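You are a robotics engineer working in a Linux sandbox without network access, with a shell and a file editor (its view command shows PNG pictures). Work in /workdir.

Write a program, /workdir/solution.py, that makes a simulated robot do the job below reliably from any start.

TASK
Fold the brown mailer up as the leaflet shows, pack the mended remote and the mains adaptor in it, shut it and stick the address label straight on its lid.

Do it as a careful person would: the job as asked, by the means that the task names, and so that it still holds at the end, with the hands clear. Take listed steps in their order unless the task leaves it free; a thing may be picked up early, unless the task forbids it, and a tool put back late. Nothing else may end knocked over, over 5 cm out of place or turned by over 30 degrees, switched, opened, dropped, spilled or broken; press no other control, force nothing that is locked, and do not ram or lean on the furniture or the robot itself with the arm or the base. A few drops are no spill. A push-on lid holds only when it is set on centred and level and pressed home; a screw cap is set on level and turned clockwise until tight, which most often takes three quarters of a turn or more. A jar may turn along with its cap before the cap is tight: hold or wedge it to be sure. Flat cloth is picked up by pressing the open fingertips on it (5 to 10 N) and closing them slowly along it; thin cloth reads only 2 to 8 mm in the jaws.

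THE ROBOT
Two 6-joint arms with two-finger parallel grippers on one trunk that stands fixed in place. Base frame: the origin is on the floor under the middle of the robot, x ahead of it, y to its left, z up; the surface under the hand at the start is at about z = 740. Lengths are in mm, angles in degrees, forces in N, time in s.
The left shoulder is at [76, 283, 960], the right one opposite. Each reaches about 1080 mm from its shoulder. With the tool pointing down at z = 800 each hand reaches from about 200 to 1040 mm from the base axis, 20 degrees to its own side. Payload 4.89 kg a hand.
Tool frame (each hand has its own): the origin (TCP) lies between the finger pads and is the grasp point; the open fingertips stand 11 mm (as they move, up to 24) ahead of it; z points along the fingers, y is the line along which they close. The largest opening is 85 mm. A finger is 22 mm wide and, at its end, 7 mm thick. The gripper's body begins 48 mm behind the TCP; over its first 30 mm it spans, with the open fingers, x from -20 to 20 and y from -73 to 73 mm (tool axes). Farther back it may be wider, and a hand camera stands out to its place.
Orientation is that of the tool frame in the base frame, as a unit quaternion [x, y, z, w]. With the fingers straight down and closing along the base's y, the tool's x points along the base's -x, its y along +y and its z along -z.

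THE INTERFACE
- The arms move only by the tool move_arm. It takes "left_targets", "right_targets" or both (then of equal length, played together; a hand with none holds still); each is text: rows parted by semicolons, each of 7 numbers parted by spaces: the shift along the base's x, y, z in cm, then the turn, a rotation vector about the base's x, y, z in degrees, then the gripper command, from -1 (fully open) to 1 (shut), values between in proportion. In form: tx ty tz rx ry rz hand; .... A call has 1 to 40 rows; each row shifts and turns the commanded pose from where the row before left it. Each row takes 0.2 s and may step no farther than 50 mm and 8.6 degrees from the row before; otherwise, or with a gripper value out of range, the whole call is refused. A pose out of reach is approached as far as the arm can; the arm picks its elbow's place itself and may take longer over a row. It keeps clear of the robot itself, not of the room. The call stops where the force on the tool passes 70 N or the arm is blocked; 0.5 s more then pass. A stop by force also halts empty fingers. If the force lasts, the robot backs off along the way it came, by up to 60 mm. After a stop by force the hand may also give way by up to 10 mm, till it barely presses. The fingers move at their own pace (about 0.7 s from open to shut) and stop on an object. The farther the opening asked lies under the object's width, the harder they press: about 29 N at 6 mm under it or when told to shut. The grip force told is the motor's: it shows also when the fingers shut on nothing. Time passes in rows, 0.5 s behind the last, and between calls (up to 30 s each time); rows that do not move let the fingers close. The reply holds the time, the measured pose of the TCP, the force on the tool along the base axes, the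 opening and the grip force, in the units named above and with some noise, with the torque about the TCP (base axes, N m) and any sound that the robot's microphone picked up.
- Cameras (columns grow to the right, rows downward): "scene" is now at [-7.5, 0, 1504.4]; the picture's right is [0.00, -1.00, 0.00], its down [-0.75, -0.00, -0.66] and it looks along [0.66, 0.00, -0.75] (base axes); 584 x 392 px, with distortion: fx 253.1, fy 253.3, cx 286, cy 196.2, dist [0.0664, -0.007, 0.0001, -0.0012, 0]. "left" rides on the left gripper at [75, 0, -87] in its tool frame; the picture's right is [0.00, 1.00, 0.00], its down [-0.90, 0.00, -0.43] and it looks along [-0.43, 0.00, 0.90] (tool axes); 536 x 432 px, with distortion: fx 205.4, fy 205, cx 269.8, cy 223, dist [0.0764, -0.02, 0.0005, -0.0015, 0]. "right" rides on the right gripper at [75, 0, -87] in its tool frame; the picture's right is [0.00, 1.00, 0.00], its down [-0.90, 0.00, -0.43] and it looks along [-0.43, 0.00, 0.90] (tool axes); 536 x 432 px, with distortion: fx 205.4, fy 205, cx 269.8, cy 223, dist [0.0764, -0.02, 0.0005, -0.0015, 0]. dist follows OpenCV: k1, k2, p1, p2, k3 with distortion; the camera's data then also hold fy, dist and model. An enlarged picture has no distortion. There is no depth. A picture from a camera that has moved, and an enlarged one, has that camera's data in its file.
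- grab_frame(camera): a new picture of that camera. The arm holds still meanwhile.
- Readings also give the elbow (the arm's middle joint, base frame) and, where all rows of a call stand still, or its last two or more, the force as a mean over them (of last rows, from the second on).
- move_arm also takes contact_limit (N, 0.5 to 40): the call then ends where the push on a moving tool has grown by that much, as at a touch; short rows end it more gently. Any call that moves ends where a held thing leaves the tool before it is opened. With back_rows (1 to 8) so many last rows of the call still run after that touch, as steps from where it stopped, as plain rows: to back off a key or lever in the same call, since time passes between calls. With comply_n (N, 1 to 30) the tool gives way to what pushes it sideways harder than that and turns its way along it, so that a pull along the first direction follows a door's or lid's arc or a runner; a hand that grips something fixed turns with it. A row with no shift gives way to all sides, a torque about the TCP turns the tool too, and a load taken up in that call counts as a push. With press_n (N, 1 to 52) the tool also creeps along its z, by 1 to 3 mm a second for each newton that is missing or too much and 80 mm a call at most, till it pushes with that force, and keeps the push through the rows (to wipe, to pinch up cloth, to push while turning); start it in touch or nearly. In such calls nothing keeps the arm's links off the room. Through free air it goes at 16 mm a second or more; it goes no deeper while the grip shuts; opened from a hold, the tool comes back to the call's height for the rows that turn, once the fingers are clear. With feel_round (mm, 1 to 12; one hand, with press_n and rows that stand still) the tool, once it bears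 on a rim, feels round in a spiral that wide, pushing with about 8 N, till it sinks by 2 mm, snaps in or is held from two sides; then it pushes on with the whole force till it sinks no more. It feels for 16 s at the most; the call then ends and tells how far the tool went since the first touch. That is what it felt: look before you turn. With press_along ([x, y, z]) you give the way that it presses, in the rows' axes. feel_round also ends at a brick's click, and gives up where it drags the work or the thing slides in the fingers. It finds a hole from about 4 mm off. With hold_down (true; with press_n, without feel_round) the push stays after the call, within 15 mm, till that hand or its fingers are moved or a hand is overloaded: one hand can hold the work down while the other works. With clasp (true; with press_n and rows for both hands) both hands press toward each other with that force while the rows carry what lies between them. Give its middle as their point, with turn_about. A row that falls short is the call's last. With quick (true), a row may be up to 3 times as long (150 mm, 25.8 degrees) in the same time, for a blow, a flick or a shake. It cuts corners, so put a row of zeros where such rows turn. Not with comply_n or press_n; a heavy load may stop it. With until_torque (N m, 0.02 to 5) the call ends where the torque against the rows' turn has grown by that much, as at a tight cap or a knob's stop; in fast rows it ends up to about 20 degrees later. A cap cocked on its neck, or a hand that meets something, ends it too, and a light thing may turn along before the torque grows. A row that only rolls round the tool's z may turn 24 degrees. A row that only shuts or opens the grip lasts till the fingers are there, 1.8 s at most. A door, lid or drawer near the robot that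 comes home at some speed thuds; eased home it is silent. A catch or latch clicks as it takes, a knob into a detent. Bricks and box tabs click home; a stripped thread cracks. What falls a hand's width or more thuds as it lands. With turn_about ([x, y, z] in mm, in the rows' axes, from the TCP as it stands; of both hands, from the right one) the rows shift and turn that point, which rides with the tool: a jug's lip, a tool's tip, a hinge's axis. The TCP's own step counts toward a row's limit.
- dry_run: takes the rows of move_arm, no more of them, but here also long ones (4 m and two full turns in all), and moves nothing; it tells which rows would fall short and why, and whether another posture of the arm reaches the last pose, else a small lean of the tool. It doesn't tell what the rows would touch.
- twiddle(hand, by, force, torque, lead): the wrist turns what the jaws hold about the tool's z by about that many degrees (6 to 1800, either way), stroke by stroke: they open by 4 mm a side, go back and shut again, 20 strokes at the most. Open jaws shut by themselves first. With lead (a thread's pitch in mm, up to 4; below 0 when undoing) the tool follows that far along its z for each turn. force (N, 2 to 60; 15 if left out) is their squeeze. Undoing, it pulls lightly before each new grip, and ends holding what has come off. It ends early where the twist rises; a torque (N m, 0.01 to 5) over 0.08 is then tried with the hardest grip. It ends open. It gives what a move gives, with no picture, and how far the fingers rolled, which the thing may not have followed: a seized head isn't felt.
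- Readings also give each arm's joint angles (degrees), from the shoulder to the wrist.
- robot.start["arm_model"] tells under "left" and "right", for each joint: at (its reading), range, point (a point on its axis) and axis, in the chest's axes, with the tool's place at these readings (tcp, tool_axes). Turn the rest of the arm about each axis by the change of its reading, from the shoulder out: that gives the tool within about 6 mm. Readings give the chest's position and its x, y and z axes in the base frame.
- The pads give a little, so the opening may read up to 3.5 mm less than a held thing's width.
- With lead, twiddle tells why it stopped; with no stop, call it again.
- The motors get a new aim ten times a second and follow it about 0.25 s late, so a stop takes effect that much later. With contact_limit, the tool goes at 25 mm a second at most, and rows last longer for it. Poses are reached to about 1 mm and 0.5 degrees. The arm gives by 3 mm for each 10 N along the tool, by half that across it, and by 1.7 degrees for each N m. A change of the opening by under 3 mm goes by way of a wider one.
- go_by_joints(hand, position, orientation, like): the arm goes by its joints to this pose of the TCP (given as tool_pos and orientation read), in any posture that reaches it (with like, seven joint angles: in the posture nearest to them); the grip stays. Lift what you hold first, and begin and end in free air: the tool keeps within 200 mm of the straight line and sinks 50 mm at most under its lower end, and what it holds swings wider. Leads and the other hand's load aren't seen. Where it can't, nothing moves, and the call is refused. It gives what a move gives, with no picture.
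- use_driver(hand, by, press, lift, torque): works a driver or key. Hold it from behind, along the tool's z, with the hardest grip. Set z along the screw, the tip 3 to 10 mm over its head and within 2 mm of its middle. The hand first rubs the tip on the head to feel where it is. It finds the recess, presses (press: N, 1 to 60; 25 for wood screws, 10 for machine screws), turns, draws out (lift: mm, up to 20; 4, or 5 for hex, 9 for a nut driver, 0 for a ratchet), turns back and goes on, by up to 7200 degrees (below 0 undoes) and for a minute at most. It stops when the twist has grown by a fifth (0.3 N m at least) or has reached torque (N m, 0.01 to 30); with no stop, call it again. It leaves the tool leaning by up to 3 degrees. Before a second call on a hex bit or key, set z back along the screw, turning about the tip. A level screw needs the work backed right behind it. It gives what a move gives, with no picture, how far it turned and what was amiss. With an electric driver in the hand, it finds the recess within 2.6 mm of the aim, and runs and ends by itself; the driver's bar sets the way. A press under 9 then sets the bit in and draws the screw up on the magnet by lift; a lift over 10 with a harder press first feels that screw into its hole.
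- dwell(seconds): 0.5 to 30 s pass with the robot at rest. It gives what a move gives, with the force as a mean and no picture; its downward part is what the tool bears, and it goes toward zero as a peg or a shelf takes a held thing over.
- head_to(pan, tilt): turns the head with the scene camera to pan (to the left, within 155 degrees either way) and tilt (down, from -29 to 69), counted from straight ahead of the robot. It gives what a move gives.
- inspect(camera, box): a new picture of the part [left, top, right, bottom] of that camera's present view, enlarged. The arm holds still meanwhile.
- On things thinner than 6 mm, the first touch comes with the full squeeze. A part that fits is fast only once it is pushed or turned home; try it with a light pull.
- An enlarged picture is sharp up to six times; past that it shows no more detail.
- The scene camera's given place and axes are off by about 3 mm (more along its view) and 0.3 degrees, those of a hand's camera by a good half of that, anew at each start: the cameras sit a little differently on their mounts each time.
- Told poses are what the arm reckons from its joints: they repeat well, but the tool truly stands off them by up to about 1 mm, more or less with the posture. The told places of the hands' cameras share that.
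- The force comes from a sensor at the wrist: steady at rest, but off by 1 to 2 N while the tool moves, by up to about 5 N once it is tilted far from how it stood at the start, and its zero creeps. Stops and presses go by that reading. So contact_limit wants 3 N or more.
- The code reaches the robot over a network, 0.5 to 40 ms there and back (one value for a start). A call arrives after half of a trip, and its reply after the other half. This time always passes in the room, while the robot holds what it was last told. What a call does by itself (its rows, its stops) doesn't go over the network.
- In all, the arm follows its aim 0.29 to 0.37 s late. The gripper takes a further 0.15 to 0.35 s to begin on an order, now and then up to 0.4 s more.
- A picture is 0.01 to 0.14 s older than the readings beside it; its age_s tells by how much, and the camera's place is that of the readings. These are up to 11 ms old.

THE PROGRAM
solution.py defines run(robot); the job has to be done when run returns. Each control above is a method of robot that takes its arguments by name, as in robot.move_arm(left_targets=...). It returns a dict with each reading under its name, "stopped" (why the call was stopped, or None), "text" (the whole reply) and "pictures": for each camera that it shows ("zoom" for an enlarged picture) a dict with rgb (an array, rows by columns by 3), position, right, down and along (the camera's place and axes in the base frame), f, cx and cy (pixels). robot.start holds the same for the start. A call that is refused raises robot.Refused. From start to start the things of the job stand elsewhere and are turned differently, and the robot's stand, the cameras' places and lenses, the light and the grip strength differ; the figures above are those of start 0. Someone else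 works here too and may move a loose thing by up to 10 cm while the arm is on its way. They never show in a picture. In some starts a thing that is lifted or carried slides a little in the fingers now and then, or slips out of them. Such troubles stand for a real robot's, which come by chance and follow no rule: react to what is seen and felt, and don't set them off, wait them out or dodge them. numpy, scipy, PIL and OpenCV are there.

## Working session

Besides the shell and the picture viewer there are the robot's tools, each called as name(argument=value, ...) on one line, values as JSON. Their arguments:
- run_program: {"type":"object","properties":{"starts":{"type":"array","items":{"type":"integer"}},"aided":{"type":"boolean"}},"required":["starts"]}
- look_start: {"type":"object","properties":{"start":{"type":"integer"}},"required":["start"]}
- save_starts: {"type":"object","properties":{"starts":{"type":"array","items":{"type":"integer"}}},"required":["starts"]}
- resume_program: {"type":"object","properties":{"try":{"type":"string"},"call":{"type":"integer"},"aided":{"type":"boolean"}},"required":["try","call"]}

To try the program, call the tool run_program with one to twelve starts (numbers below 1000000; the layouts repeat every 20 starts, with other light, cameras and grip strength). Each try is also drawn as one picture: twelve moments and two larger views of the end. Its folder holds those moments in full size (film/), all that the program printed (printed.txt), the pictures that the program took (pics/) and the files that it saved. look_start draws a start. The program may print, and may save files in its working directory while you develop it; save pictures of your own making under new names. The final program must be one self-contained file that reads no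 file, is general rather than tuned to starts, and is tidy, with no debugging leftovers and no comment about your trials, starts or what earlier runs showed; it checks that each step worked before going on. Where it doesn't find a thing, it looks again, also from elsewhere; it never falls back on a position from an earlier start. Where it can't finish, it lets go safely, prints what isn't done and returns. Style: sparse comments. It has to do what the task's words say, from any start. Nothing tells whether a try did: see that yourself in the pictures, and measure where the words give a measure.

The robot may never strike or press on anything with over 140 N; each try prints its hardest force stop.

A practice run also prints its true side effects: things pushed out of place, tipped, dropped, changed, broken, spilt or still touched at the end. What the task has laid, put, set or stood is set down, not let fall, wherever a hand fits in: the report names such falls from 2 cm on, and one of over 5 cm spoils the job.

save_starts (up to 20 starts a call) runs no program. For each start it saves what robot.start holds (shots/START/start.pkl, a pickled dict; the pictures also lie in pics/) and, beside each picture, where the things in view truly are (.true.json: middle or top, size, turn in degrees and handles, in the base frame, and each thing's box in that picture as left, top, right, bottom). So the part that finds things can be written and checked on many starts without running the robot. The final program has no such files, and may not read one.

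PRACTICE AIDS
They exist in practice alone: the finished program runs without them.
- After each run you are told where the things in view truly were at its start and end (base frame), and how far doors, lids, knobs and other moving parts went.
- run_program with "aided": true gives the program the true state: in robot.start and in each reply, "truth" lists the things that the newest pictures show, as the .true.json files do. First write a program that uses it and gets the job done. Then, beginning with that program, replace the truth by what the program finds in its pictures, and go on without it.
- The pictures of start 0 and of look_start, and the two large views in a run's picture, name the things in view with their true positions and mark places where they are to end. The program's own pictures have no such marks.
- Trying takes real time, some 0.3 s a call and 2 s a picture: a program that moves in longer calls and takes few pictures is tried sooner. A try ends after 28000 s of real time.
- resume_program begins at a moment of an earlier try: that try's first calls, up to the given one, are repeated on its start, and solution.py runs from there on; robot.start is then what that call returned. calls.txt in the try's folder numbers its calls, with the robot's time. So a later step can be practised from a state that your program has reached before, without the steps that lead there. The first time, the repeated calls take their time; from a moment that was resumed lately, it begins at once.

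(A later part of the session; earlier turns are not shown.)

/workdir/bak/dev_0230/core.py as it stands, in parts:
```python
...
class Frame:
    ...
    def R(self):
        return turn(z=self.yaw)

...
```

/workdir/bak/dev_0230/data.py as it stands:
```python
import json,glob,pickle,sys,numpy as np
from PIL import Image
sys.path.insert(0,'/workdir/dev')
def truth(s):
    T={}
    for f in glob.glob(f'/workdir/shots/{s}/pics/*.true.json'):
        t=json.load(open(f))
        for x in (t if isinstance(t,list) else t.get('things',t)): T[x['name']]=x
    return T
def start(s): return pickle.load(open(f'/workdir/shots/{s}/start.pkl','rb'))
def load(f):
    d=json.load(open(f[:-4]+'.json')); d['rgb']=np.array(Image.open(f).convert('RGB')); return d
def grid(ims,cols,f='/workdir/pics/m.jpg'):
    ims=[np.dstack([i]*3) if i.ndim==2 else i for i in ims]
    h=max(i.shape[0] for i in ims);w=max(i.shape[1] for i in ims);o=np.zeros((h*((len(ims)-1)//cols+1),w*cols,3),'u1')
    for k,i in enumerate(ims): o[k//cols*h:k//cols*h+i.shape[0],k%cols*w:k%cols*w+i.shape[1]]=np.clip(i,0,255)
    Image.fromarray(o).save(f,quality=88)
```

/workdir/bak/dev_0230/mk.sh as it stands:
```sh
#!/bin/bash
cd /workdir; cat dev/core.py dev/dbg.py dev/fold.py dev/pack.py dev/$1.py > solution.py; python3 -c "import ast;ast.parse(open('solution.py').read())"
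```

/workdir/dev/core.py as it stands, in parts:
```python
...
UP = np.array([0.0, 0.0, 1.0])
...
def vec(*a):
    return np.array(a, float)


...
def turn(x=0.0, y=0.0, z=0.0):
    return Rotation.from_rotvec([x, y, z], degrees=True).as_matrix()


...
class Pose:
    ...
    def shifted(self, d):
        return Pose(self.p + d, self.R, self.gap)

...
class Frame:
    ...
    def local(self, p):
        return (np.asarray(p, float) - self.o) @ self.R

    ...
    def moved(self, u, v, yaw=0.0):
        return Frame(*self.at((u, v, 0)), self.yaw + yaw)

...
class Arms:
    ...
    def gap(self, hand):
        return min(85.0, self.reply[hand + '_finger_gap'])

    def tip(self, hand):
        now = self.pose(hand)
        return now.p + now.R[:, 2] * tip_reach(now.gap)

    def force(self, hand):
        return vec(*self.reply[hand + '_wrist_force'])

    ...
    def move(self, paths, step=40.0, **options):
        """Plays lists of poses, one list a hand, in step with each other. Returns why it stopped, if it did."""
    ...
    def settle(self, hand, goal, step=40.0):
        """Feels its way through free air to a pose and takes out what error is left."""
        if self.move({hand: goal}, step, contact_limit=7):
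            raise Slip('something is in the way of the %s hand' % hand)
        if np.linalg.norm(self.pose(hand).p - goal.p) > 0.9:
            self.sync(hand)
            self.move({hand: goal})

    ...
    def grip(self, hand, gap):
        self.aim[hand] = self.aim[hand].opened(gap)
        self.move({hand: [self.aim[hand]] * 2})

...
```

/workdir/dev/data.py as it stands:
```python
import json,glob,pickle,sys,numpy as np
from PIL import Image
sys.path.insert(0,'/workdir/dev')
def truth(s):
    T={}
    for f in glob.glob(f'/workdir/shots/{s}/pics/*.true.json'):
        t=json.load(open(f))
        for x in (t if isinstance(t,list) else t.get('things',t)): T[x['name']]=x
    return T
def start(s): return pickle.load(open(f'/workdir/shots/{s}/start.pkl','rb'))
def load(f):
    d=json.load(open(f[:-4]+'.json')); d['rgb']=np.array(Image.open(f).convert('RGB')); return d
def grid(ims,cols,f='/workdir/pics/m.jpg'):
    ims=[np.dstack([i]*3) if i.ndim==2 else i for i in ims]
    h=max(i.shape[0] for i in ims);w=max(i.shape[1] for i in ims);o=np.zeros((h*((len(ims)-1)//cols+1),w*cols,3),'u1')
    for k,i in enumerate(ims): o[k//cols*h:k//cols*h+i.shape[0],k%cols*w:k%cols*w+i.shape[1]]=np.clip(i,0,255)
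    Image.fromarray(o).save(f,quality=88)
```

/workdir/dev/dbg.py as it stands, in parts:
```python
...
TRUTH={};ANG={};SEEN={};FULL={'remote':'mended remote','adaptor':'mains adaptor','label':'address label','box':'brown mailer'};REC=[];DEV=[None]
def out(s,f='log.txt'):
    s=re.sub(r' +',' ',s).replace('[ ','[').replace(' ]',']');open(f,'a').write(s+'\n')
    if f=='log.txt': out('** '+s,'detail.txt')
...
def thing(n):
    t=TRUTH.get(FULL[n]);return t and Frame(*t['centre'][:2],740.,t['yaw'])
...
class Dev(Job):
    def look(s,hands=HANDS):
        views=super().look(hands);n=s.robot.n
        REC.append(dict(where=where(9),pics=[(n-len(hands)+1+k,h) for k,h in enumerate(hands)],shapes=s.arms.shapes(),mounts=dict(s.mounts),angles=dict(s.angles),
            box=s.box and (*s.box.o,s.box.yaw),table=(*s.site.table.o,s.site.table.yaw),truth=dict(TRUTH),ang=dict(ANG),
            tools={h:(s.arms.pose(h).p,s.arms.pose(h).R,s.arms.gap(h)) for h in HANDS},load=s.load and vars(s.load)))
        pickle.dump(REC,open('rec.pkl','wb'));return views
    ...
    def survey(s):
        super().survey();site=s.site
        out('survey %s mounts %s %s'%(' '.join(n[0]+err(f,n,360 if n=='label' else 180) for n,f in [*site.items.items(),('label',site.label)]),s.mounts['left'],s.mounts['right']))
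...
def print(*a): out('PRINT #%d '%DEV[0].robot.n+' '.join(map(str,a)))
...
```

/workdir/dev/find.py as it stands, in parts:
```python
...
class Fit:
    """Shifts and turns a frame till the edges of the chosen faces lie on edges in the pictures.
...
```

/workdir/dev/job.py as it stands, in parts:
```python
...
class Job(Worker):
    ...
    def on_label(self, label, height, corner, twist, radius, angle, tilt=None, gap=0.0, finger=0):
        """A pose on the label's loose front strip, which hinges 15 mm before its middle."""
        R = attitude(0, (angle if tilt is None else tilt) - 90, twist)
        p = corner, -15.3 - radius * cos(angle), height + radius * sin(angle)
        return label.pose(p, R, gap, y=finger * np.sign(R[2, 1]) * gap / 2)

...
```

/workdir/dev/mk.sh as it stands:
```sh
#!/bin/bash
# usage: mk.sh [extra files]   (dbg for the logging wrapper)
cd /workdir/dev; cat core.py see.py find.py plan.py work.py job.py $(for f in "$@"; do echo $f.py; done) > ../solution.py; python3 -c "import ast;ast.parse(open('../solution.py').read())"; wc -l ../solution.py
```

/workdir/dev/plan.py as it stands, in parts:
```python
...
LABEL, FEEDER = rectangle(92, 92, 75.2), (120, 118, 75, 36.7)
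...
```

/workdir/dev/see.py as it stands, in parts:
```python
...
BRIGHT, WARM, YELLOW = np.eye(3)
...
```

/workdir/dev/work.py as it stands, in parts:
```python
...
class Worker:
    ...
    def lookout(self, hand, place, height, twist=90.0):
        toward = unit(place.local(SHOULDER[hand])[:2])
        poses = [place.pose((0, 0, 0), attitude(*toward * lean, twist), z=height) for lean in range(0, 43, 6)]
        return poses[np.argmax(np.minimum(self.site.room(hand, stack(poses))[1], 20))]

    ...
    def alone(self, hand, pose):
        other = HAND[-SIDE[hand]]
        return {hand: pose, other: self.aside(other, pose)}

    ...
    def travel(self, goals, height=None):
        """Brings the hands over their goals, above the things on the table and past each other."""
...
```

```bash
cd /workdir/runs; ls -d 04[1-7]*; for r in 043 044 045; do echo $r; f=$(ls -d $r*|head -1); ls $f | tr '\n' ' '; cat $f/log.txt 2>/dev/null | cut -c1-210 | tail -16; done; tail -32 045*/solution.py
```

```text
041_start0
042_start0
043_start0
044_start0
045_start0
046_start0
047_start0
047_start1
047_start2
047_start3
047_start4
047_start5
047_start6
047_start7
047_start8
047_start9
043
calls.txt film film.png log.txt pics printed.txt solution.py peel #8 t655 r[ -0.  -20.2  95.4] F[ 2 -5 17] box[-335.7 -143.7]-2/0 
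    label [ 0.  0. 90.] tilt 0 z[814.0, 845.0] feeder [ 0.  36.7 37. ] tilt 0
peel #9 t656 r[ -0.2 -13.8  95.7] F[ 0 -7 19] g0.7 box[-335.7 -143.7]-2/0 
    label [ 0.  0. 90.] tilt 0 z[814.0, 846.0] feeder [-0.2 37.7 37. ] tilt 0
peel #12 t658 r[-0.2 -7.6 94.9] F[ 1 -7  7] g2.8 box[-335.7 -143.7]-2/0 
    label [ 0.  0. 90.] tilt 0 z[814.0, 845.0] feeder [-0.2 37.7 37. ] tilt 0
peel #13 t659 r[-0.1  4.9 97.7] F[  1 -14  -1] g5.5 box[-335.7 -143.7]-2/0 
    label [ 0.   5.1 92. ] tilt 3 z[818.0, 847.0] feeder [-0.6 39.6 41. ] tilt 3
peel #16 t662 r[ -0.1  25.2 111.4] F[  1 -14   4] g7.6 box[-335.7 -143.7]-2/0 
    label [  0.1  20.4 102. ] tilt 13 z[824.0, 859.0] feeder [-0.1 47.9 50. ] tilt 13
peel #17 t664 r[ -0.1  57.9 132.1] F[ 1 -8  7] g7.6 box[-335.7 -143.7]-2/0 
    label [ -0.3  48.8 114. ] tilt 29 z[830.0, 878.0] feeder [-0.1 63.2 62. ] tilt 29
peel #20 t667 r[ -0.   80.6 151.3] F[-1 -3  3] g3.2 box[-335.7 -143.7]-2/0 
    label [ -0.6  76.3 123. ] tilt 43 z[829.0, 897.0] feeder [ 0.  78.4 68. ] tilt 43
peel #21 t671 r[  0.9  81.  190.7] F[  0   0 -21] box[-335.7 -143.7]-2/0  fW=85
    label [  0.1  88.6 155. ] tilt 57 z[854.0, 937.0] feeder [  0.2  77.5 101. ] tilt 57
044
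calls.txt film film.png log.txt pics printed.txt solution.py pinch tip[ -0.3 -33.2  82. ] F[4.1 0.4 0.8] g0.5 label [ 0.  0. 80.] tilt 0 z[814.0, 826.0] feeder [ 0.  36.7 37. ] tilt 0
turned tip[  0.  -15.4  95. ] F[ 1.3 -1.  -0.1] g0.5 label [ 0.  0. 90.] tilt 0 z[814.0, 846.0] feeder [ 0.  36.7 37. ] tilt 0
r21 tip[  0.  -15.4  95. ] F[ 0.5 -0.4 -3.3] g0.5 label [ 0.  0. 90.] tilt 0 z[814.0, 846.0] feeder [ 0.  36.7 37. ] tilt 0
r22 tip[  0.1 -15.4  95.1] F[ 0.4 -0.4 -6.2] g0.5 label [ 0.  0. 90.] tilt 0 z[814.0, 846.0] feeder [ 0.  36.7 37. ] tilt 0
r23.5 tip[ -0.  -15.4  95.2] F[ 0.2  0.  -8.9] g0.5 label [ 0.  0. 90.] tilt 0 z[814.0, 846.0] feeder [ 0.  36.7 37. ] tilt 0
r25 tip[ -0.1 -15.   96.5] F[ -0.9   1.6 -12. ] g0.5 label [-0.2  1.  92. ] tilt 1 z[815.0, 848.0] feeder [-0.2 37.7 38. ] tilt 1
wait tip[  0.1 -15.2  96.8] F[ -0.1   1.5 -10.7] g0.5 label [ 0.  0. 92.] tilt 1 z[816.0, 848.0] feeder [ 0.  36.7 38. ] tilt 1
off tip[ -0.2 -57.2  90.7] F[ 4.5 -0.  -0.2] g29.9 label [ 0.  0. 75.] tilt 0 z[814.0, 816.0] feeder [ 0.  36.7 37. ] tilt 0
in tip[ 33.2 -34.3  82.1] F[ 4.6 -0.  -0.2] g29.9 label [ 0.  0. 75.] tilt 0 z[814.0, 816.0] feeder [ 0.  36.7 37. ] tilt 0
pinch tip[ 33.2 -33.6  82.2] F[4.8 0.  0.2] g0.5 label [ 0.  0. 80.] tilt 0 z[814.0, 826.0] feeder [ 0.  36.7 37. ] tilt 0
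turned tip[ 33.7 -15.8  95.1] F[ 3.6 -1.5 -2.5] g0.5 label [-0.4  2.  90. ] tilt 0 z[814.0, 847.0] feeder [ 0.  36.7 37. ] tilt 0
r21 tip[ 33.4 -15.7  96.1] F[ 3.6 -1.2 -0.2] g0.5 label [-1.6  2.8 91. ] tilt 2 z[814.0, 848.0] feeder [ 0.  36.7 37. ] tilt 0
r22 tip[ 33.2 -15.6  97.3] F[ 1.1 -0.5 -0.6] g0.5 label [-1.6  2.8 92. ] tilt 4 z[814.0, 849.0] feeder [ 0.  36.7 37. ] tilt 0
r23.5 tip[ 33.3 -15.7  98.9] F[ 0.8 -0.7 -0.4] g0.5 label [-1.6  2.8 93. ] tilt 7 z[814.0, 851.0] feeder [ 0.  36.7 37. ] tilt 0
r25 tip[ 33.  -15.5 101. ] F[-0.1 -0.6 -0.1] g0.5 label [-1.6  2.8 94. ] tilt 11 z[814.0, 853.0] feeder [ 0.  36.7 37. ] tilt 0
wait tip[ 33.  -15.5 101. ] F[-0.5 -0.3 -0.2] g0.5 label [-1.6  2.8 94. ] tilt 10 z[814.0, 853.0] feeder [ 0.  36.7 37. ] tilt 0
045
calls.txt film film.png log.txt pics printed.txt solution.py r30 tip[ 33.7 -15.  105. ] F[ 0.2 -0.3 -0.5] g0.5 label [-0.6  2.9 96. ] yaw -101 tilt 17 z[815.0, 857.0] feeder [ 0.  36.7 37. ] tilt 0
r36 tip[ 32.9 -14.1 111. ] F[ 0.2  1.  -0.7] g0.5 label [-1.7  3.7 99. ] yaw -102 tilt 22 z[815.0, 863.0] feeder [ 0.  36.7 37. ] tilt 0
r44 tip[ 33.1 -14.9 119.1] F[ 0.6  0.2 -0.3] g0.5 label [ -1.6   2.8 103. ] yaw -102 tilt 30 z[815.0, 871.0] feeder [ 0.  36.7 37. ] tilt 0
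r55 tip[ 32.9 -15.  130.6] F[ 0.5 -0.1 -0.6] g0.5 label [ -1.4   1.8 109. ] yaw -102 tilt 41 z[815.0, 882.0] feeder [ 0.  36.7 37. ] tilt 0
r70 tip[ 33.4 -14.8 145.5] F[-0.   0.1 -0.8] g0.5 label [ -1.8  -1.4 116. ] yaw -102 tilt 62 z[815.0, 897.0] feeder [ 0.  36.7 37. ] tilt 0
r90 tip[ 33.1 -14.8 165.8] F[-0.5  0.5 -0.6] g0.5 label [ -0.1 -15.3 131. ] yaw -101 tilt 90 z[823.0, 918.0] feeder [ 0.  36.7 37. ] tilt 0
r120 tip[ 32.9 -14.6 195.1] F[-0.2  0.5  0.2] g0.5 label [ -0.3 -14.3 160. ] yaw -101 tilt 90 z[853.0, 947.0] feeder [ 0.  36.7 37. ] tilt 0
t60 tip[ 33.5 -34.4 195.2] F[ 1.9  0.4 -1.9] g0.5 label [  0.3 -22.4 162. ] yaw -98 tilt 67 z[859.0, 946.0] feeder [ 0.  36.7 37. ] tilt 0
t30 tip[ 33.1 -35.1 196. ] F[ 3.3  0.2 -1.3] g0.5 label [  0.3 -12.2 171. ] yaw -98 tilt 44 z[876.0, 946.0] feeder [ 0.  36.7 37. ] tilt 0
t15 tip[ 32.9 -35.1 195.6] F[ 5.4  0.6 -0.2] g0.5 label [  0.4  -7.1 177. ] yaw -98 tilt 33 z[888.0, 945.0] feeder [ 0.  36.7 37. ] tilt 0
        arms, box = self.arms, self.box

        def astride(angle, radius, gap, ahead):
            p = vec(25, 64.7, 66.3) + turn(x=angle) @ vec(0, radius, -1.5)
            return box.pose(p, attitude(0, -ahead, CAMERA[1]), gap, y=-gap / 2)

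        way = ((65, 98, 85, -20), (100, 98, 85, -15), (125, 98, 85, -5), (145, 98, 85, 0), (145, 98, 50, 0), (145, 85, 49, 0), (145, 72, 48, 0),
               (152, 72, 48, 7), (160, 72, 48, 15), (162, 72, 48, -5), (170, 72, 48, -15), (180, 72, 48, -15), (184, 72, 48, -15), (187, 72, 48, -15))
        self.travel({'right': astride(*way[0])}, 245)
        arms.move({'right': astride(*way[0])}, 15)
        for a, b in zip(way, way[1:]):
            arms.move({'right': [astride(*x) for x in np.linspace(a, b, 6)]}, 10)
            log(self, 'lid%s' % (b,), ['right'])
        arms.wait(7)
        log(self, 'wait', ['right'])
        arms.move({'right': arms.aim['right'].shifted(UP * 60)}, 10)
        log(self, 'free', ['right'])
def run(robot):
    job=Job(Spy(robot));a=job.arms
    a.aim['left'].gap=0;a.aim['right'].gap=0
    L=Frame(665,-315,740,-101);job.box=L
    def P(u,r,tilt,gap): return L.pose((u,-15.3-r*cos(tilt),75.2+r*sin(tilt)),attitude(0,tilt-90,180),gap)
    def lab(tag):
        t=TRUTH['address label'];f=TRUTH['label feeder'];out('%s tip%s F%s g%.1f label %s yaw %d tilt %d z%s feeder %s tilt %d'%(tag,L.local(a.tip('right')),a.force('right')@L.R,a.gap('right'),L.local(t['centre']),t['yaw'],t['tilt'],t['foot_top_z'],L.local(f['centre']),f['tilt']))
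    a.move({'left':L.pose((-170,-60,110),attitude(-60,-15,90))})
    for r in (30,36,44,55,70,90,120):
        a.move({'right':[P(33,r,90,0)]},3);lab('r%s'%r)
        if r in(44,70,120): zoomcam(job,'left',(10,0,50+r*.7),70)
    zoomcam(job,'right',(10,0,150),70)
    for t in (60,30,15):
        a.move({'right':L.pose((33,-35,195),attitude(0,t-90,180))},10);lab('t%s'%t);zoomcam(job,'left',(10,0,170),70)
    zoomcam(job,'right',(10,0,185),70)
```

```bash
cd /workdir/dev; python3 -c "
from data import *
for s in (0,7,3,1,2,4): print(s,truth(s)['address label']['centre'])"
cat > x.py <<'E'

def test(robot):
    job=Job(robot);arms=job.arms;job.survey();site=job.site;self=job
    self.travel(self.alone('right', self.lookout('right', site.label.moved(0, -20), 190)), 190)
    label=Fit(self.look(['right']), site.label, [LABEL], [0], BRIGHT, (7, 4, 3)).frame
    x=round(thing('label').o[0]);V={665:'A',752:'B'}.get(x,'C' if x<400 else 'D');out(V)
    corner,twist,top={'A':(33,180,90),'B':(-43,0,90)}.get(V,(-33,0,90))
    at = lambda *args: self.on_label(label, 75.2, corner, twist, *args)
    self.travel({'right': at(45, -12, 35, 22, -1)}, 130)
    for pose in (at(45, -12, 35, 22, -1), at(21, -18, 35, 22, -1), at(20, 35, 35, 22)):
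        arms.settle('right', pose, 5)
    arms.grip('right', 0)
    arms.move({'right': [at(20, a) for a in np.linspace(35, top, 12)]}, 4)
    def show(x):
        t=TRUTH[FULL['label']];out('%s tip%s F%s T%s g%.1f lab%s z%s fz%s'%(x,label.local(arms.tip('right')),arms.force('right')@label.R,vec(*arms.reply['right_ft_torque'])@label.R*10,arms.gap('right'),label.local(t['centre']),t['foot_top_z'],TRUTH['label feeder']['centre'][2]))
        return t['foot_top_z'][1]>851
    show(0)
    seq={'C':[(2,0,0),(3,3,0),(4,6,0),(4,10,0),(4,15,0),(4,-10,0)],'D':[(2,0,0),(3,0,4),(3,0,8),(3,0,14),(3,0,-8),(3,0,-14)]}.get(V,[(1,0,0),(2,0,0),(3,0,0),(4,0,0)])
    for up,roll,yaw in seq+[(u,0,0) for u in(5,6,7,8,10,12,15)]:
        p=at(20, top).shifted(UP * up);Q=turn(*label.R@vec(0,roll,yaw));c=p.p+p.R[:,2]*14
        arms.move({'right': Pose(c+Q@(p.p-c),Q@p.R,0)}, 2)
        if show((up,roll,yaw)): break
E
./mk.sh dbg res x
```

```text
0 [665.0, -315.0, 815.0]
7 [752.0, -268.0, 815.0]
3 [394.0, -762.0, 815.0]
1 [869.0, -36.0, 815.0]
2 [838.0, -332.0, 815.0]
4 [761.0, -295.0, 815.0]
1553 ../solution.py
```

run_program(starts=[0,7,3,1], aided=true)

```text
start 0: the program ran to its end; ended at 45 s after 22 calls; force stops 0; side effects: px label is still touched; picture: runs/055_start0/film.png
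truly, at the start (base frame, mm): brown mailer middle [606.0, 53.0, 741.0], turned -104.0 degrees; mended remote middle [622.0, 327.0, 748.0], turned -84.0 degrees; brown mailer inside top [610.0, 52.0, 743.0], turned -104.0 degrees; mains adaptor middle [760.0, 282.0, 751.0], turned -24.0 degrees; address label middle [665.0, -315.0, 815.0], turned -101.0 degrees; brown mailer right inner wall middle [556.0, -146.0, 741.0], turned to 0.0 degrees (shut 90.0, open 0.0); brown mailer right wall top middle [565.0, -111.0, 741.0], turned to 0.0 degrees (shut 90.0, open 0.0); brown mailer right outer wall middle [573.0, -77.0, 741.0], turned to -0.0 degrees (shut 90.0, open 0.0); brown mailer right back ear middle [663.0, -89.0, 741.0], turned to 0.0 degrees (shut 90.0, open 0.0); label feeder middle [701.0, -322.0, 777.0], turned -101.0 degrees; brown mailer right front ear middle [488.0, -45.0, 741.0], turned to -0.0 degrees (shut 90.0, open 0.0); brown mailer right lid wing middle [755.0, -101.0, 741.0], turned to 0.0 degrees (shut 90.0, open 0.0); brown mailer left front ear middle [548.0, 195.0, 741.0], turned to -0.0 degrees (shut 90.0, open 0.0); brown mailer left inner wall middle [655.0, 252.0, 741.0], turned to 0.0 degrees (shut 90.0, open 0.0); brown mailer back wall middle [695.0, 31.0, 741.0], turned to -0.0 degrees (shut 90.0, open 0.0); brown mailer left wall top middle [647.0, 217.0, 741.0], turned to 0.0 degrees (shut 90.0, open 0.0)
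truly, at the end (base frame, mm): brown mailer middle [606.0, 53.0, 741.0], turned -104.0 degrees; mended remote middle [622.0, 327.0, 748.0], turned -84.0 degrees; brown mailer inside top [610.0, 52.0, 743.0], turned -104.0 degrees; mains adaptor middle [760.0, 282.0, 751.0], turned -24.0 degrees; address label middle [669.0, -313.0, 833.0], turned -101.0 degrees; label feeder middle [701.0, -322.0, 777.0], turned -101.0 degrees; mast saddle middle [605.0, -480.0, 748.0], turned 0.0 degrees; mast strap middle [755.0, -480.0, 747.0], turned 0.0 degrees; folded dipole middle [685.0, -545.0, 758.0], turned -90.0 degrees; brown mailer right inner wall middle [556.0, -146.0, 741.0], turned to 0.0 degrees (shut 90.0, open 0.0); brown mailer right wall top middle [565.0, -111.0, 741.0], turned to 0.0 degrees (shut 90.0, open 0.0); brown mailer right back ear middle [663.0, -89.0, 741.0], turned to 0.0 degrees (shut 90.0, open 0.0); flat reflector middle [685.0, -605.0, 750.0], turned -90.0 degrees; brown mailer right lid wing middle [755.0, -101.0, 741.0], turned to 0.0 degrees (shut 90.0, open 0.0); leaflet middle [955.0, -329.0, 882.0], turned -93.0 degrees; brown mailer right outer wall middle [573.0, -77.0, 741.0], turned to -0.0 degrees (shut 90.0, open 0.0)
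truly, parts that move: brown mailer right inner wall turns from 90 (shut) to 0 (open) degrees: 0 at the start, 0 to 0 on the way, 0 at the end; brown mailer right wall top turns from 90 (shut) to 0 (open) degrees: 0 at the start, 0 to 0 on the way, 0 at the end; brown mailer right outer wall turns from 90 (shut) to 0 (open) degrees: -0 at the start, -0 to -0 on the way, -0 at the end; brown mailer right back ear turns from 90 (shut) to 0 (open) degrees: 0 at the start, 0 to 0 on the way, 0 at the end; brown mailer right front ear turns from 90 (shut) to 0 (open) degrees: -0 at the start, -0 to -0 on the way, -0 at the end; brown mailer right lid wing turns from 90 (shut) to 0 (open) degrees: 0 at the start, 0 to 0 on the way, 0 at the end; brown mailer left front ear turns from 90 (shut) to 0 (open) degrees: -0 at the start, -0 to -0 on the way, -0 at the end; brown mailer left inner wall turns from 90 (shut) to 0 (open) degrees: 0 at the start, 0 to 0 on the way, 0 at the end

start 7: the program ran to its end; ended at 48 s after 26 calls; force stops 0; side effects: px label is still touched; picture: runs/055_start7/film.png
truly, at the start (base frame, mm): brown mailer middle [525.0, 72.0, 741.0], turned -73.0 degrees; mended remote middle [320.0, 217.0, 748.0], turned -74.0 degrees; brown mailer inside top [529.0, 73.0, 743.0], turned -73.0 degrees; mains adaptor middle [587.0, 349.0, 751.0], turned -79.0 degrees; address label middle [752.0, -268.0, 815.0], turned -44.0 degrees; brown mailer right inner wall middle [584.0, -124.0, 741.0], turned to 0.0 degrees (shut 90.0, open 0.0); brown mailer right wall top middle [574.0, -91.0, 741.0], turned to 0.0 degrees (shut 90.0, open 0.0); brown mailer right outer wall middle [563.0, -56.0, 741.0], turned to -0.0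 degrees (shut 90.0, open 0.0); brown mailer right front ear middle [474.0, -73.0, 741.0], turned to -0.0 degrees (shut 90.0, open 0.0); brown mailer right back ear middle [647.0, -21.0, 741.0], turned to 0.0 degrees (shut 90.0, open 0.0); brown mailer left lid wing middle [667.0, 233.0, 741.0], turned to 0.0 degrees (shut 90.0, open 0.0); brown mailer left back ear middle [576.0, 216.0, 741.0], turned to 0.0 degrees (shut 90.0, open 0.0); brown mailer front wall middle [438.0, 45.0, 741.0], turned to 0.0 degrees (shut 90.0, open 0.0); brown mailer back wall middle [613.0, 98.0, 741.0], turned to -0.0 degrees (shut 90.0, open 0.0); brown mailer right lid wing middle [732.0, 15.0, 741.0], turned to 0.0 degrees (shut 90.0, open 0.0); label feeder middle [778.0, -241.0, 777.0], turned -44.0 degrees
truly, at the end (base frame, mm): brown mailer middle [525.0, 72.0, 741.0], turned -73.0 degrees; mended remote middle [320.0, 217.0, 748.0], turned -74.0 degrees; brown mailer inside top [529.0, 73.0, 743.0], turned -73.0 degrees; mains adaptor middle [587.0, 349.0, 751.0], turned -79.0 degrees; address label middle [752.0, -265.0, 835.0], turned -43.0 degrees; label feeder middle [777.0, -241.0, 777.0], turned -44.0 degrees; brown mailer right inner wall middle [584.0, -124.0, 741.0], turned to 0.0 degrees (shut 90.0, open 0.0); brown mailer right wall top middle [574.0, -91.0, 741.0], turned to 0.0 degrees (shut 90.0, open 0.0); mast saddle middle [909.0, -336.0, 748.0], turned 45.0 degrees; brown mailer right back ear middle [647.0, -21.0, 741.0], turned to 0.0 degrees (shut 90.0, open 0.0); brown mailer right outer wall middle [563.0, -56.0, 741.0], turned to -0.0 degrees (shut 90.0, open 0.0); brown mailer right lid wing middle [732.0, 15.0, 741.0], turned to 0.0 degrees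 (shut 90.0, open 0.0); brown mailer right front ear middle [474.0, -73.0, 741.0], turned to -0.0 degrees (shut 90.0, open 0.0); mast strap middle [1015.0, -230.0, 747.0], turned 45.0 degrees; folded dipole middle [1011.0, -325.0, 758.0], turned -45.0 degrees; brown mailer left inner wall middle [466.0, 268.0, 741.0], turned to 0.0 degrees (shut 90.0, open 0.0)
truly, parts that move: brown mailer right inner wall turns from 90 (shut) to 0 (open) degrees: 0 at the start, 0 to 0 on the way, 0 at the end; brown mailer right wall top turns from 90 (shut) to 0 (open) degrees: 0 at the start, 0 to 0 on the way, 0 at the end; brown mailer right outer wall turns from 90 (shut) to 0 (open) degrees: -0 at the start, -0 to -0 on the way, -0 at the end; brown mailer right front ear turns from 90 (shut) to 0 (open) degrees: -0 at the start, -0 to -0 on the way, -0 at the end; brown mailer right back ear turns from 90 (shut) to 0 (open) degrees: 0 at the start, 0 to 0 on the way, 0 at the end; brown mailer left lid wing turns from 90 (shut) to 0 (open) degrees: 0 at the start, 0 to 0 on the way, 0 at the end; brown mailer left back ear turns from 90 (shut) to 0 (open) degrees: 0 at the start, 0 to 0 on the way, 0 at the end; brown mailer front wall turns from 90 (shut) to 0 (open) degrees: 0 at the start, 0 to 0 on the way, 0 at the end

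start 3: the program ran to its end; ended at 47 s after 21 calls; force stops 0; side effects: px label is still touched; picture: runs/055_start3/film.png
truly, at the start (base frame, mm): brown mailer middle [406.0, -357.0, 741.0], turned -128.0 degrees; mended remote middle [282.0, -109.0, 748.0], turned 95.0 degrees; brown mailer inside top [409.0, -359.0, 743.0], turned -128.0 degrees; mains adaptor middle [654.0, -195.0, 751.0], turned 176.0 degrees; address label middle [394.0, -762.0, 815.0], turned -55.0 degrees; brown mailer right back ear middle [402.0, -510.0, 741.0], turned to 0.0 degrees (shut 90.0, open 0.0); brown mailer right outer wall middle [325.0, -463.0, 741.0], turned to -0.0 degrees (shut 90.0, open 0.0); brown mailer right lid wing middle [481.0, -558.0, 741.0], turned to 0.0 degrees (shut 90.0, open 0.0); brown mailer right wall top middle [303.0, -491.0, 741.0], turned to 0.0 degrees (shut 90.0, open 0.0); brown mailer back wall middle [479.0, -413.0, 741.0], turned to -0.0 degrees (shut 90.0, open 0.0); brown mailer right inner wall middle [281.0, -519.0, 741.0], turned to 0.0 degrees (shut 90.0, open 0.0); brown mailer lid middle [550.0, -467.0, 741.0], turned to -0.0 degrees (shut 90.0, open 0.0); brown mailer right front ear middle [259.0, -400.0, 741.0], turned to -0.0 degrees (shut 90.0, open 0.0); label feeder middle [425.0, -741.0, 777.0], turned -55.0 degrees; brown mailer front wall middle [334.0, -301.0, 741.0], turned to 0.0 degrees (shut 90.0, open 0.0); brown mailer tuck flap middle [618.0, -520.0, 741.0], turned to -0.0 degrees (shut 90.0, open 0.0)
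truly, at the end (base frame, mm): brown mailer middle [406.0, -357.0, 741.0], turned -128.0 degrees; mended remote middle [282.0, -109.0, 748.0], turned 95.0 degrees; brown mailer inside top [409.0, -359.0, 743.0], turned -128.0 degrees; mains adaptor middle [654.0, -195.0, 751.0], turned 176.0 degrees; address label middle [403.0, -762.0, 833.0], turned -56.0 degrees; label feeder middle [425.0, -741.0, 777.0], turned -56.0 degrees; mast saddle middle [305.0, -930.0, 748.0], turned 0.0 degrees; mast strap middle [455.0, -930.0, 747.0], turned 0.0 degrees; brown mailer right lid wing middle [481.0, -558.0, 741.0], turned to 0.0 degrees (shut 90.0, open 0.0); brown mailer right back ear middle [402.0, -510.0, 741.0], turned to 0.0 degrees (shut 90.0, open 0.0); brown mailer right inner wall middle [281.0, -519.0, 741.0], turned to 0.0 degrees (shut 90.0, open 0.0); folded dipole middle [385.0, -995.0, 758.0], turned -90.0 degrees; brown mailer right wall top middle [303.0, -491.0, 741.0], turned to 0.0 degrees (shut 90.0, open 0.0); leaflet middle [658.0, -848.0, 882.0], turned -93.0 degrees; brown mailer right outer wall middle [325.0, -463.0, 741.0], turned to -0.0 degrees (shut 90.0, open 0.0); flat reflector middle [385.0, -1055.0, 750.0], turned -90.0 degrees
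truly, parts that move: brown mailer right back ear turns from 90 (shut) to 0 (open) degrees: 0 at the start, 0 to 0 on the way, 0 at the end; brown mailer right outer wall turns from 90 (shut) to 0 (open) degrees: -0 at the start, -0 to -0 on the way, -0 at the end; brown mailer right lid wing turns from 90 (shut) to 0 (open) degrees: 0 at the start, 0 to 0 on the way, 0 at the end; brown mailer right wall top turns from 90 (shut) to 0 (open) degrees: 0 at the start, 0 to 0 on the way, 0 at the end; brown mailer back wall turns from 90 (shut) to 0 (open) degrees: -0 at the start, -0 to -0 on the way, -0 at the end; brown mailer right inner wall turns from 90 (shut) to 0 (open) degrees: 0 at the start, 0 to 0 on the way, 0 at the end; brown mailer lid turns from 90 (shut) to 0 (open) degrees: -0 at the start, -0 to -0 on the way, -0 at the end; brown mailer right front ear turns from 90 (shut) to 0 (open) degrees: -0 at the start, -0 to -0 on the way, -0 at the end

start 1: the program ran to its end; ended at 57 s after 31 calls; force stops 0; side effects: px label is still touched; picture: runs/055_start1/film.png
truly, at the start (base frame, mm): brown mailer middle [626.0, 85.0, 741.0], turned -51.0 degrees; mended remote middle [556.0, 398.0, 748.0], turned -31.0 degrees; brown mailer inside top [629.0, 87.0, 743.0], turned -51.0 degrees; mains adaptor middle [365.0, 296.0, 751.0], turned -59.0 degrees; address label middle [869.0, -36.0, 815.0], turned -62.0 degrees; brown mailer right front ear middle [634.0, -68.0, 741.0], turned to -0.0 degrees (shut 90.0, open 0.0); brown mailer front wall middle [555.0, 27.0, 741.0], turned to 0.0 degrees (shut 90.0, open 0.0); brown mailer left inner wall middle [497.0, 244.0, 741.0], turned to 0.0 degrees (shut 90.0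, open 0.0); brown mailer left wall top middle [519.0, 217.0, 741.0], turned to 0.0 degrees (shut 90.0, open 0.0); brown mailer left back ear middle [618.0, 238.0, 741.0], turned to 0.0 degrees (shut 90.0, open 0.0); brown mailer right outer wall middle [710.0, -19.0, 741.0], turned to -0.0 degrees (shut 90.0, open 0.0); brown mailer right wall top middle [732.0, -47.0, 741.0], turned to 0.0 degrees (shut 90.0, open 0.0); brown mailer left lid wing middle [696.0, 288.0, 741.0], turned to 0.0 degrees (shut 90.0, open 0.0); brown mailer left outer wall middle [542.0, 189.0, 741.0], turned to -0.0 degrees (shut 90.0, open 0.0); brown mailer right inner wall middle [755.0, -74.0, 741.0], turned to 0.0 degrees (shut 90.0, open 0.0); brown mailer left front ear middle [478.0, 124.0, 741.0], turned to -0.0 degrees (shut 90.0, open 0.0)
truly, at the end (base frame, mm): brown mailer middle [626.0, 85.0, 741.0], turned -51.0 degrees; mended remote middle [556.0, 398.0, 748.0], turned -31.0 degrees; brown mailer inside top [629.0, 87.0, 743.0], turned -51.0 degrees; mains adaptor middle [365.0, 296.0, 751.0], turned -59.0 degrees; address label middle [873.0, -38.0, 836.0], turned -62.0 degrees; label feeder middle [901.0, -19.0, 782.0], turned -62.0 degrees; brown mailer right back ear middle [774.0, 46.0, 741.0], turned to 0.0 degrees (shut 90.0, open 0.0); brown mailer right inner wall middle [755.0, -74.0, 741.0], turned to 0.0 degrees (shut 90.0, open 0.0); brown mailer right wall top middle [732.0, -47.0, 741.0], turned to 0.0 degrees (shut 90.0, open 0.0); brown mailer right lid wing middle [839.0, 111.0, 741.0], turned to 0.0 degrees (shut 90.0, open 0.0); brown mailer right outer wall middle [710.0, -19.0, 741.0], turned to -0.0 degrees (shut 90.0, open 0.0); leaflet middle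 [1071.0, 63.0, 882.0], turned -46.0 degrees; brown mailer back wall middle [697.0, 143.0, 741.0], turned to -0.0 degrees (shut 90.0, open 0.0); brown mailer right front ear middle [634.0, -68.0, 741.0], turned to -0.0 degrees (shut 90.0, open 0.0); brown mailer lid middle [767.0, 199.0, 741.0], turned to -0.0 degrees (shut 90.0, open 0.0); mast strap middle [1015.0, -159.0, 747.0], turned 45.0 degrees
truly, parts that move: brown mailer right front ear turns from 90 (shut) to 0 (open) degrees: -0 at the start, -0 to -0 on the way, -0 at the end; brown mailer front wall turns from 90 (shut) to 0 (open) degrees: 0 at the start, 0 to 0 on the way, 0 at the end; brown mailer left inner wall turns from 90 (shut) to 0 (open) degrees: 0 at the start, 0 to 0 on the way, 0 at the end; brown mailer left wall top turns from 90 (shut) to 0 (open) degrees: 0 at the start, 0 to 0 on the way, 0 at the end; brown mailer left back ear turns from 90 (shut) to 0 (open) degrees: 0 at the start, 0 to 0 on the way, 0 at the end; brown mailer right outer wall turns from 90 (shut) to 0 (open) degrees: -0 at the start, -0 to -0 on the way, -0 at the end; brown mailer right wall top turns from 90 (shut) to 0 (open) degrees: 0 at the start, 0 to 0 on the way, 0 at the end; brown mailer left lid wing turns from 90 (shut) to 0 (open) degrees: 0 at the start, 0 to 0 on the way, 0 at the end
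```

```bash
cd /workdir/runs; for d in 055*; do cat $d/log.txt | grep -v survey | cut -c1-130 | head -16; done
```

```text
A
0 tip[33.1 -15.9 95.3] F[4.1 -2.5 0.7] T[0.1 -1.7 -0.4] g0.5 lab[0.5 2. 91.] z[814.0, 847.0] fz777.0
(1, 0, 0) tip[33.1 -15.7 96.4] F[4.1 -2.8 0.4] T[0.1 -1.3 -0.6] g0.5 lab[0.5 2. 91.] z[814.0, 848.0] fz777.0
(2, 0, 0) tip[31.9 -15.3 97.4] F[-0.4 -0.4 0.5] T[0.7 -0.6 -0.1] g0.5 lab[-1.6 2.6 92.] z[815.0, 849.0] fz777.0
(3, 0, 0) tip[31.6 -15. 98.5] F[-0.5 0.2 -0.2] T[-0.2 -0.9 -0.2] g0.5 lab[-1.6 2.6 93.] z[815.0, 851.0] fz777.0
(4, 0, 0) tip[31.9 -15. 99.7] F[0.2 -0.2 -0.2] T[0.3 0.4 -0.2] g0.5 lab[-1.6 2.6 93.] z[815.0, 852.0] fz777.0
D
0 tip[-32.5 -16.4 95.6] F[2.8 1.4 2.4] T[1.1 -0.9 -0.5] g0.4 lab[5.8 0.2 90.] z[814.0, 846.0] fz777.0
(2, 0, 0) tip[-32.5 -16.3 95.6] F[3.5 2. -0.3] T[0.5 0.2 -0.6] g0.4 lab[5.8 0.2 90.] z[814.0, 846.0] fz777.0
(3, 0, 4) tip[-32.5 -16.3 95.5] F[3. 1.8 -4.3] T[0.9 0.3 -7.2] g1.6 lab[5.8 0.2 90.] z[814.0, 846.0] fz777.0
(3, 0, 8) tip[-32.4 -16.3 95.5] F[3. 1.9 -4.7] T[0.7 1. -8.1] g3.2 lab[5.8 0.2 90.] z[814.0, 846.0] fz777.0
(3, 0, 14) tip[-32.6 -16.2 95.4] F[3.3 1.7 -3.9] T[1.2 1.3 -9.5] g5.2 lab[5.8 0.2 90.] z[814.0, 846.0] fz777.0
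(3, 0, -8) tip[-32.8 -16.3 95.6] F[3.2 2.2 -2.4] T[0.6 1.1 7.7] g2.8 lab[4.9 0.7 90.] z[814.0, 846.0] fz777.0
(3, 0, -14) tip[-32.9 -16.2 95.6] F[1.4 1.6 -4.2] T[0.1 1. 9.1] g5.2 lab[4.9 0.7 90.] z[814.0, 846.0] fz777.0
(5, 0, 0) tip[-33.5 -15.5 96.3] F[-0.2 0.1 -10.9] T[0.5 2.7 -2.7] g0.4 lab[4.9 0.7 91.] z[814.0, 847.0] fz778.0
(6, 0, 0) tip[-33.5 -15.7 96.8] F[0.7 2.8 -12.1] T[0.8 1.9 -2.4] g0.4 lab[4.9 0.7 91.] z[815.0, 847.0] fz778.0
(7, 0, 0) tip[-33.3 -15.5 97.3] F[1.4 3.2 -13.3] T[1.5 2.5 -1.9] g0.4 lab[4.9 0.7 92.] z[816.0, 848.0] fz778.0
(8, 0, 0) tip[-32.7 -14.8 99.] F[0.7 4.1 -12.9] T[0.7 1.5 -1.5] g0.4 lab[5.4 1.6 93.] z[816.0, 849.0] fz779.0
(10, 0, 0) tip[-32.4 -14.7 99.8] F[2. 5. -14.2] T[1.9 2.1 -1.1] g0.4 lab[5.9 2.5 93.] z[817.0, 850.0] fz779.0
(12, 0, 0) tip[-32.1 -14.8 101.2] F[2.7 5.6 -14.5] T[2.5 3. -0.6] g0.4 lab[5.9 2.5 94.] z[817.0, 851.0] fz780.0
(15, 0, 0) tip[-32.2 -14.7 104.8] F[2.6 5.1 -15.5] T[2.7 2.7 -0.2] g0.4 lab[4.5 2.1 96.] z[818.0, 854.0] fz782.0
C
 JUMP #19 test/see address label [397.0, -762.0, 824.0]->[403.0, -762.0, 831.0] yaw -55.0->-55.0
0 tip[-33.2 -15.9 94.1] F[-2.3 -3.4 -1.4] T[-2.2 0.8 0.1] g0.3 lab[4.9 5.5 91.] z[814.0, 847.0] fz777.0
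(2, 0, 0) tip[-33.1 -15.8 94.4] F[-1.3 -3.4 -6.4] T[-2.5 0.4 -0.2] g0.3 lab[4.9 5.5 91.] z[814.0, 847.0] fz777.0
(3, 3, 0) tip[-32.3 -15.7 99.1] F[2.3 -2.8 -0.1] T[-0.4 -1.3 -0.4] g0.3 lab[4.9 5.5 93.] z[815.0, 852.0] fz777.0
B
0 tip[-43. -15.2 94.9] F[0.3 -3.2 -2.2] T[-1.8 0.2 -0.1] g0.3 lab[0.6 0.6 90.] z[814.0, 846.0] fz777.0
(1, 0, 0) tip[-42.9 -15.2 94.9] F[0.4 -3.5 -1.9] T[-1.3 0.8 -0.1] g0.3 lab[0.6 0.6 90.] z[814.0, 846.0] fz777.0
(2, 0, 0) tip[-42.7 -15.2 95.1] F[0.8 -3.7 -7.] T[-1.4 0.4 0.] g0.3 lab[0.6 0.6 90.] z[814.0, 847.0] fz777.0
(3, 0, 0) tip[-42.6 -15.2 95.1] F[1.5 -4. -6.5] T[-0.8 0.6 -0.1] g0.3 lab[0.6 0.6 91.] z[814.0, 847.0] fz777.0
(4, 0, 0) tip[-42.4 -15.5 95.6] F[3.2 -2.3 -9.1] T[-0.6 0.5 -0.2] g0.3 lab[0.6 0.6 91.] z[814.0, 847.0] fz778.0
(5, 0, 0) tip[-42. -15.3 96.6] F[4.2 -1.2 -9.7] T[-0.6 1.1 -0.3] g0.3 lab[0.6 0.6 92.] z[815.0, 848.0] fz778.0
(6, 0, 0) tip[-41.7 -15.3 97.4] F[3.9 -1. -10.2] T[-0.3 0.6 -0.3] g0.3 lab[0.6 0.6 92.] z[815.0, 849.0] fz778.0
(7, 0, 0) tip[-43.2 -14.4 102.7] F[0.1 -0.3 0.3] T[0.4 0.1 0.] g0.3 lab[-0.8 2. 95.] z[815.0, 855.0] fz777.0
```

```bash
cd /workdir; cd runs; grep -h "^drag" 049_start*/log.txt; grep -n "drag" 049_start3/detail.txt | cut -c1-190 | head -34
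```

```text
drag #64 by [-21.7 -21.6]+13 left [5.8 5.4]-3.5
drag #81 by [-5.4 -5.7]+3 left [2.1 2.4]-1.1
drag/overview #72 t132 [-3. 21.]-12.0>[2.3 17.]-12.1 0.23/504
drag #72 by [22.4 -69.8]+37 left [-3.1 21.2]-11.7
drag #93 by [7.3 -20.2]+12 left [-3.3 6.5]-4.5
drag #112 by [3.8 -6.2]+4 left [0.2 1.9]-1.3
drag/overview #231 t399 [32. -19.]+0.0>[22.1 -1.4]-0.1 0.53/421
drag #231 by [-143.1 114.1]+1 left [31.3 -18.3]+0.5
drag #250 by [-31.1 18.6]-0 left [12.6 -3.9]+0.2
drag #267 by [-12.6 3.9]-0 left [6. -0.7]+0.1
drag #46 by [11.4 -8.9]+9 left [-1.6 4.6]-2.6
drag #63 by [1.8 -4.6]+3 left [-0.6 2.3]-1.2
48:#46 t99 drag/drag/travel l[-204.4 0.6 91.5] F[0 0 0] g0.0 r[-0.5 180.8 90.1] F[0 0 0] g0.0 box[0.5 0.2]-0.8 
49:#47 t100 drag/drag/fix box[0.5 0.2]-0.8 
50:drag/fix #49 t100 [0.5 0.2]-0.8>[0.8 -1.1]-0.9 0.97/188
51:#50 t104 drag/drag/settle l[-204.8 0.4 11.7] F[0 0 0] g0.0 box[0.8 -1.1]-0.9 
52:#51 t105 drag/drag/settle l[-204.6 0.3 11.2] F[-1 0 0] g0.0 box[0.8 -1.1]-0.9 
53:#52 t109 drag/drag/settle r[-0.5 180.9 11.4] F[0 -1 1] g0.0 box[0.8 -1.1]-0.9 
54:#53 t110 make_room/drag/drag l[-204.7 0. 3.1] F[0 0 1] g0.0 r[-0.6 181. 2.7] F[0 0 1] g0.0 box[0.8 -1.1]-0.9 
55:#54 t111 make_room/drag/drag l[-204.6 0.1 2.9] F[0 -1 6] g0.0 r[-0.6 181. 2.3] F[1 -1 6] g0.0 box[0.8 -1.1]-0.9 
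56:#55 t112 make_room/drag/drag l[-204.6 0.1 2.9] F[-1 -2 8] g0.0 r[-0.6 181. 2.2] F[1 -2 11] g0.0 box[0.8 -1.1]-0.9 
57:#56 t113 make_room/drag/drag l[-202.4 -15.5 2.9] F[-1 3 9] g0.0 r[-6.8 175.9 2.2] F[5 2 11] g0.0 box[1. -4.7]+1.1 
58:#57 t114 make_room/drag/drag l[-199.8 -31.2 2.8] F[-1 5 10] g0.0 r[-14.3 169.1 2.1] F[5 1 12] g0.0 box[1.8 -9.1]+3.1 
59:#58 t116 make_room/drag/drag l[-195.8 -47.8 3.] F[-1 5 10] g0.0 r[-22.3 162.7 2.3] F[4 2 12] g0.0 box[2. -12.7]+5.1 
60:#59 t117 make_room/drag/drag l[-192.3 -63.9 2.9] F[-3 5 11] g0.0 r[-29.9 155.7 2.] F[5 4 14] g0.0 box[2.8 -17.1]+7.1 
61:#60 t118 make_room/drag/drag l[-188.1 -80.1 2.8] F[-2 6 13] g0.0 r[-38.3 147.1 2.] F[6 3 14] g0.0 box[3.7 -21.4]+9.1 
62:#61 t120 make_room/drag/drag l[-183. -97.4 2.9] F[-2 5 11] g0.0 r[-45.9 137.8 2.3] F[5 3 13] g0.0 box[3.7 -26.4]+11.1 
63:#62 t121 make_room/drag/drag l[-177.6 -113.3 2.7] F[-3 6 13] g0.0 r[-52.6 128.7 2.2] F[5 2 13] g0.0 box[5.1 -31.6]+13.1 
64:#63 t122 make_room/drag/drag l[-171.6 -129. 2.8] F[-3 5 12] g0.0 r[-60.1 119.5 2.1] F[6 4 13] g0.0 box[5.1 -36.6]+15.1 
65:#64 t124 make_room/drag/drag l[-164.2 -144.9 3.1] F[-3 6 12] g0.0 r[-67. 108.9 2.] F[3 3 13] g0.0 box[5.9 -41.]+18.1 
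66:#65 t125 make_room/drag/drag l[-157.1 -160.5 2.7] F[-2 5 12] g0.0 r[-74.7 98.8 2.1] F[2 3 12] g0.0 box[6.8 -45.4]+20.1 
67:#66 t126 make_room/drag/drag l[-149.7 -176. 2.8] F[-3 5 13] g0.0 r[-80.8 87. 2.3] F[4 4 12] g0.0 box[7.4 -51.2]+23.1 
68:#67 t128 make_room/drag/drag l[-141.4 -190.7 2.8] F[-3 5 12] g0.0 r[-86.8 76.6 2.] F[3 5 15] g0.0 box[8.2 -55.6]+25.1 
70:#69 t131 drag/overview/travel l[-129.9 40.2 300.] F[0 0 0] g0.0 r[129.7 41.2 300.] F[-1 0 0] g0.0 box[-3. 21.]-12.0 
71:#70 t132 drag/drag/overview box[-3. 21.]-12.0 
72:** drag/overview #72 t132 [-3. 21.]-12.0>[2.3 17.]-12.1 0.23/504
73:drag/overview #72 t132 [1.7 1.4]+0.5>[0.1 -0.2]-0.3 0.97/491
74:** drag #72 by [22.4 -69.8]+37 left [-3.1 21.2]-11.7
75:#73 t137 drag/drag/travel l[-204.1 0.7 90.7] F[0 0 0] g0.0 r[-0.1 181.8 90.4] F[1 0 0] g0.0 box[0.1 -0.2]-0.3 
76:#74 t138 drag/drag/fix box[0.1 -0.2]-0.3 
77:drag/fix #76 t138 [0.1 -0.2]-0.3>[-0. -1.5]-0.3 0.97/195
78:#77 t142 drag/drag/settle l[-204.7 -0. 11.6] F[0 0 1] g0.0 box[-0. -1.5]-0.3 
79:#78 t143 drag/drag/settle l[-203.9 -0.4 10.4] F[-1 -1 0] g0.0 box[-0. -1.5]-0.3 
80:#79 t147 drag/drag/settle r[0.3 182. 11.] F[0 0 1] g0.0 box[-0. -1.5]-0.3 
81:#80 t148 drag/drag/settle r[-0.3 181. 10.9] F[0 0 0] g0.0 box[-0. -1.5]-0.3 
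82:#81 t149 make_room/drag/drag l[-204.1 -0.4 3.3] F[0 0 1] g0.0 r[-0.4 181.3 3.] F[0 0 1] g0.0 box[-0. -1.5]-0.3 
```

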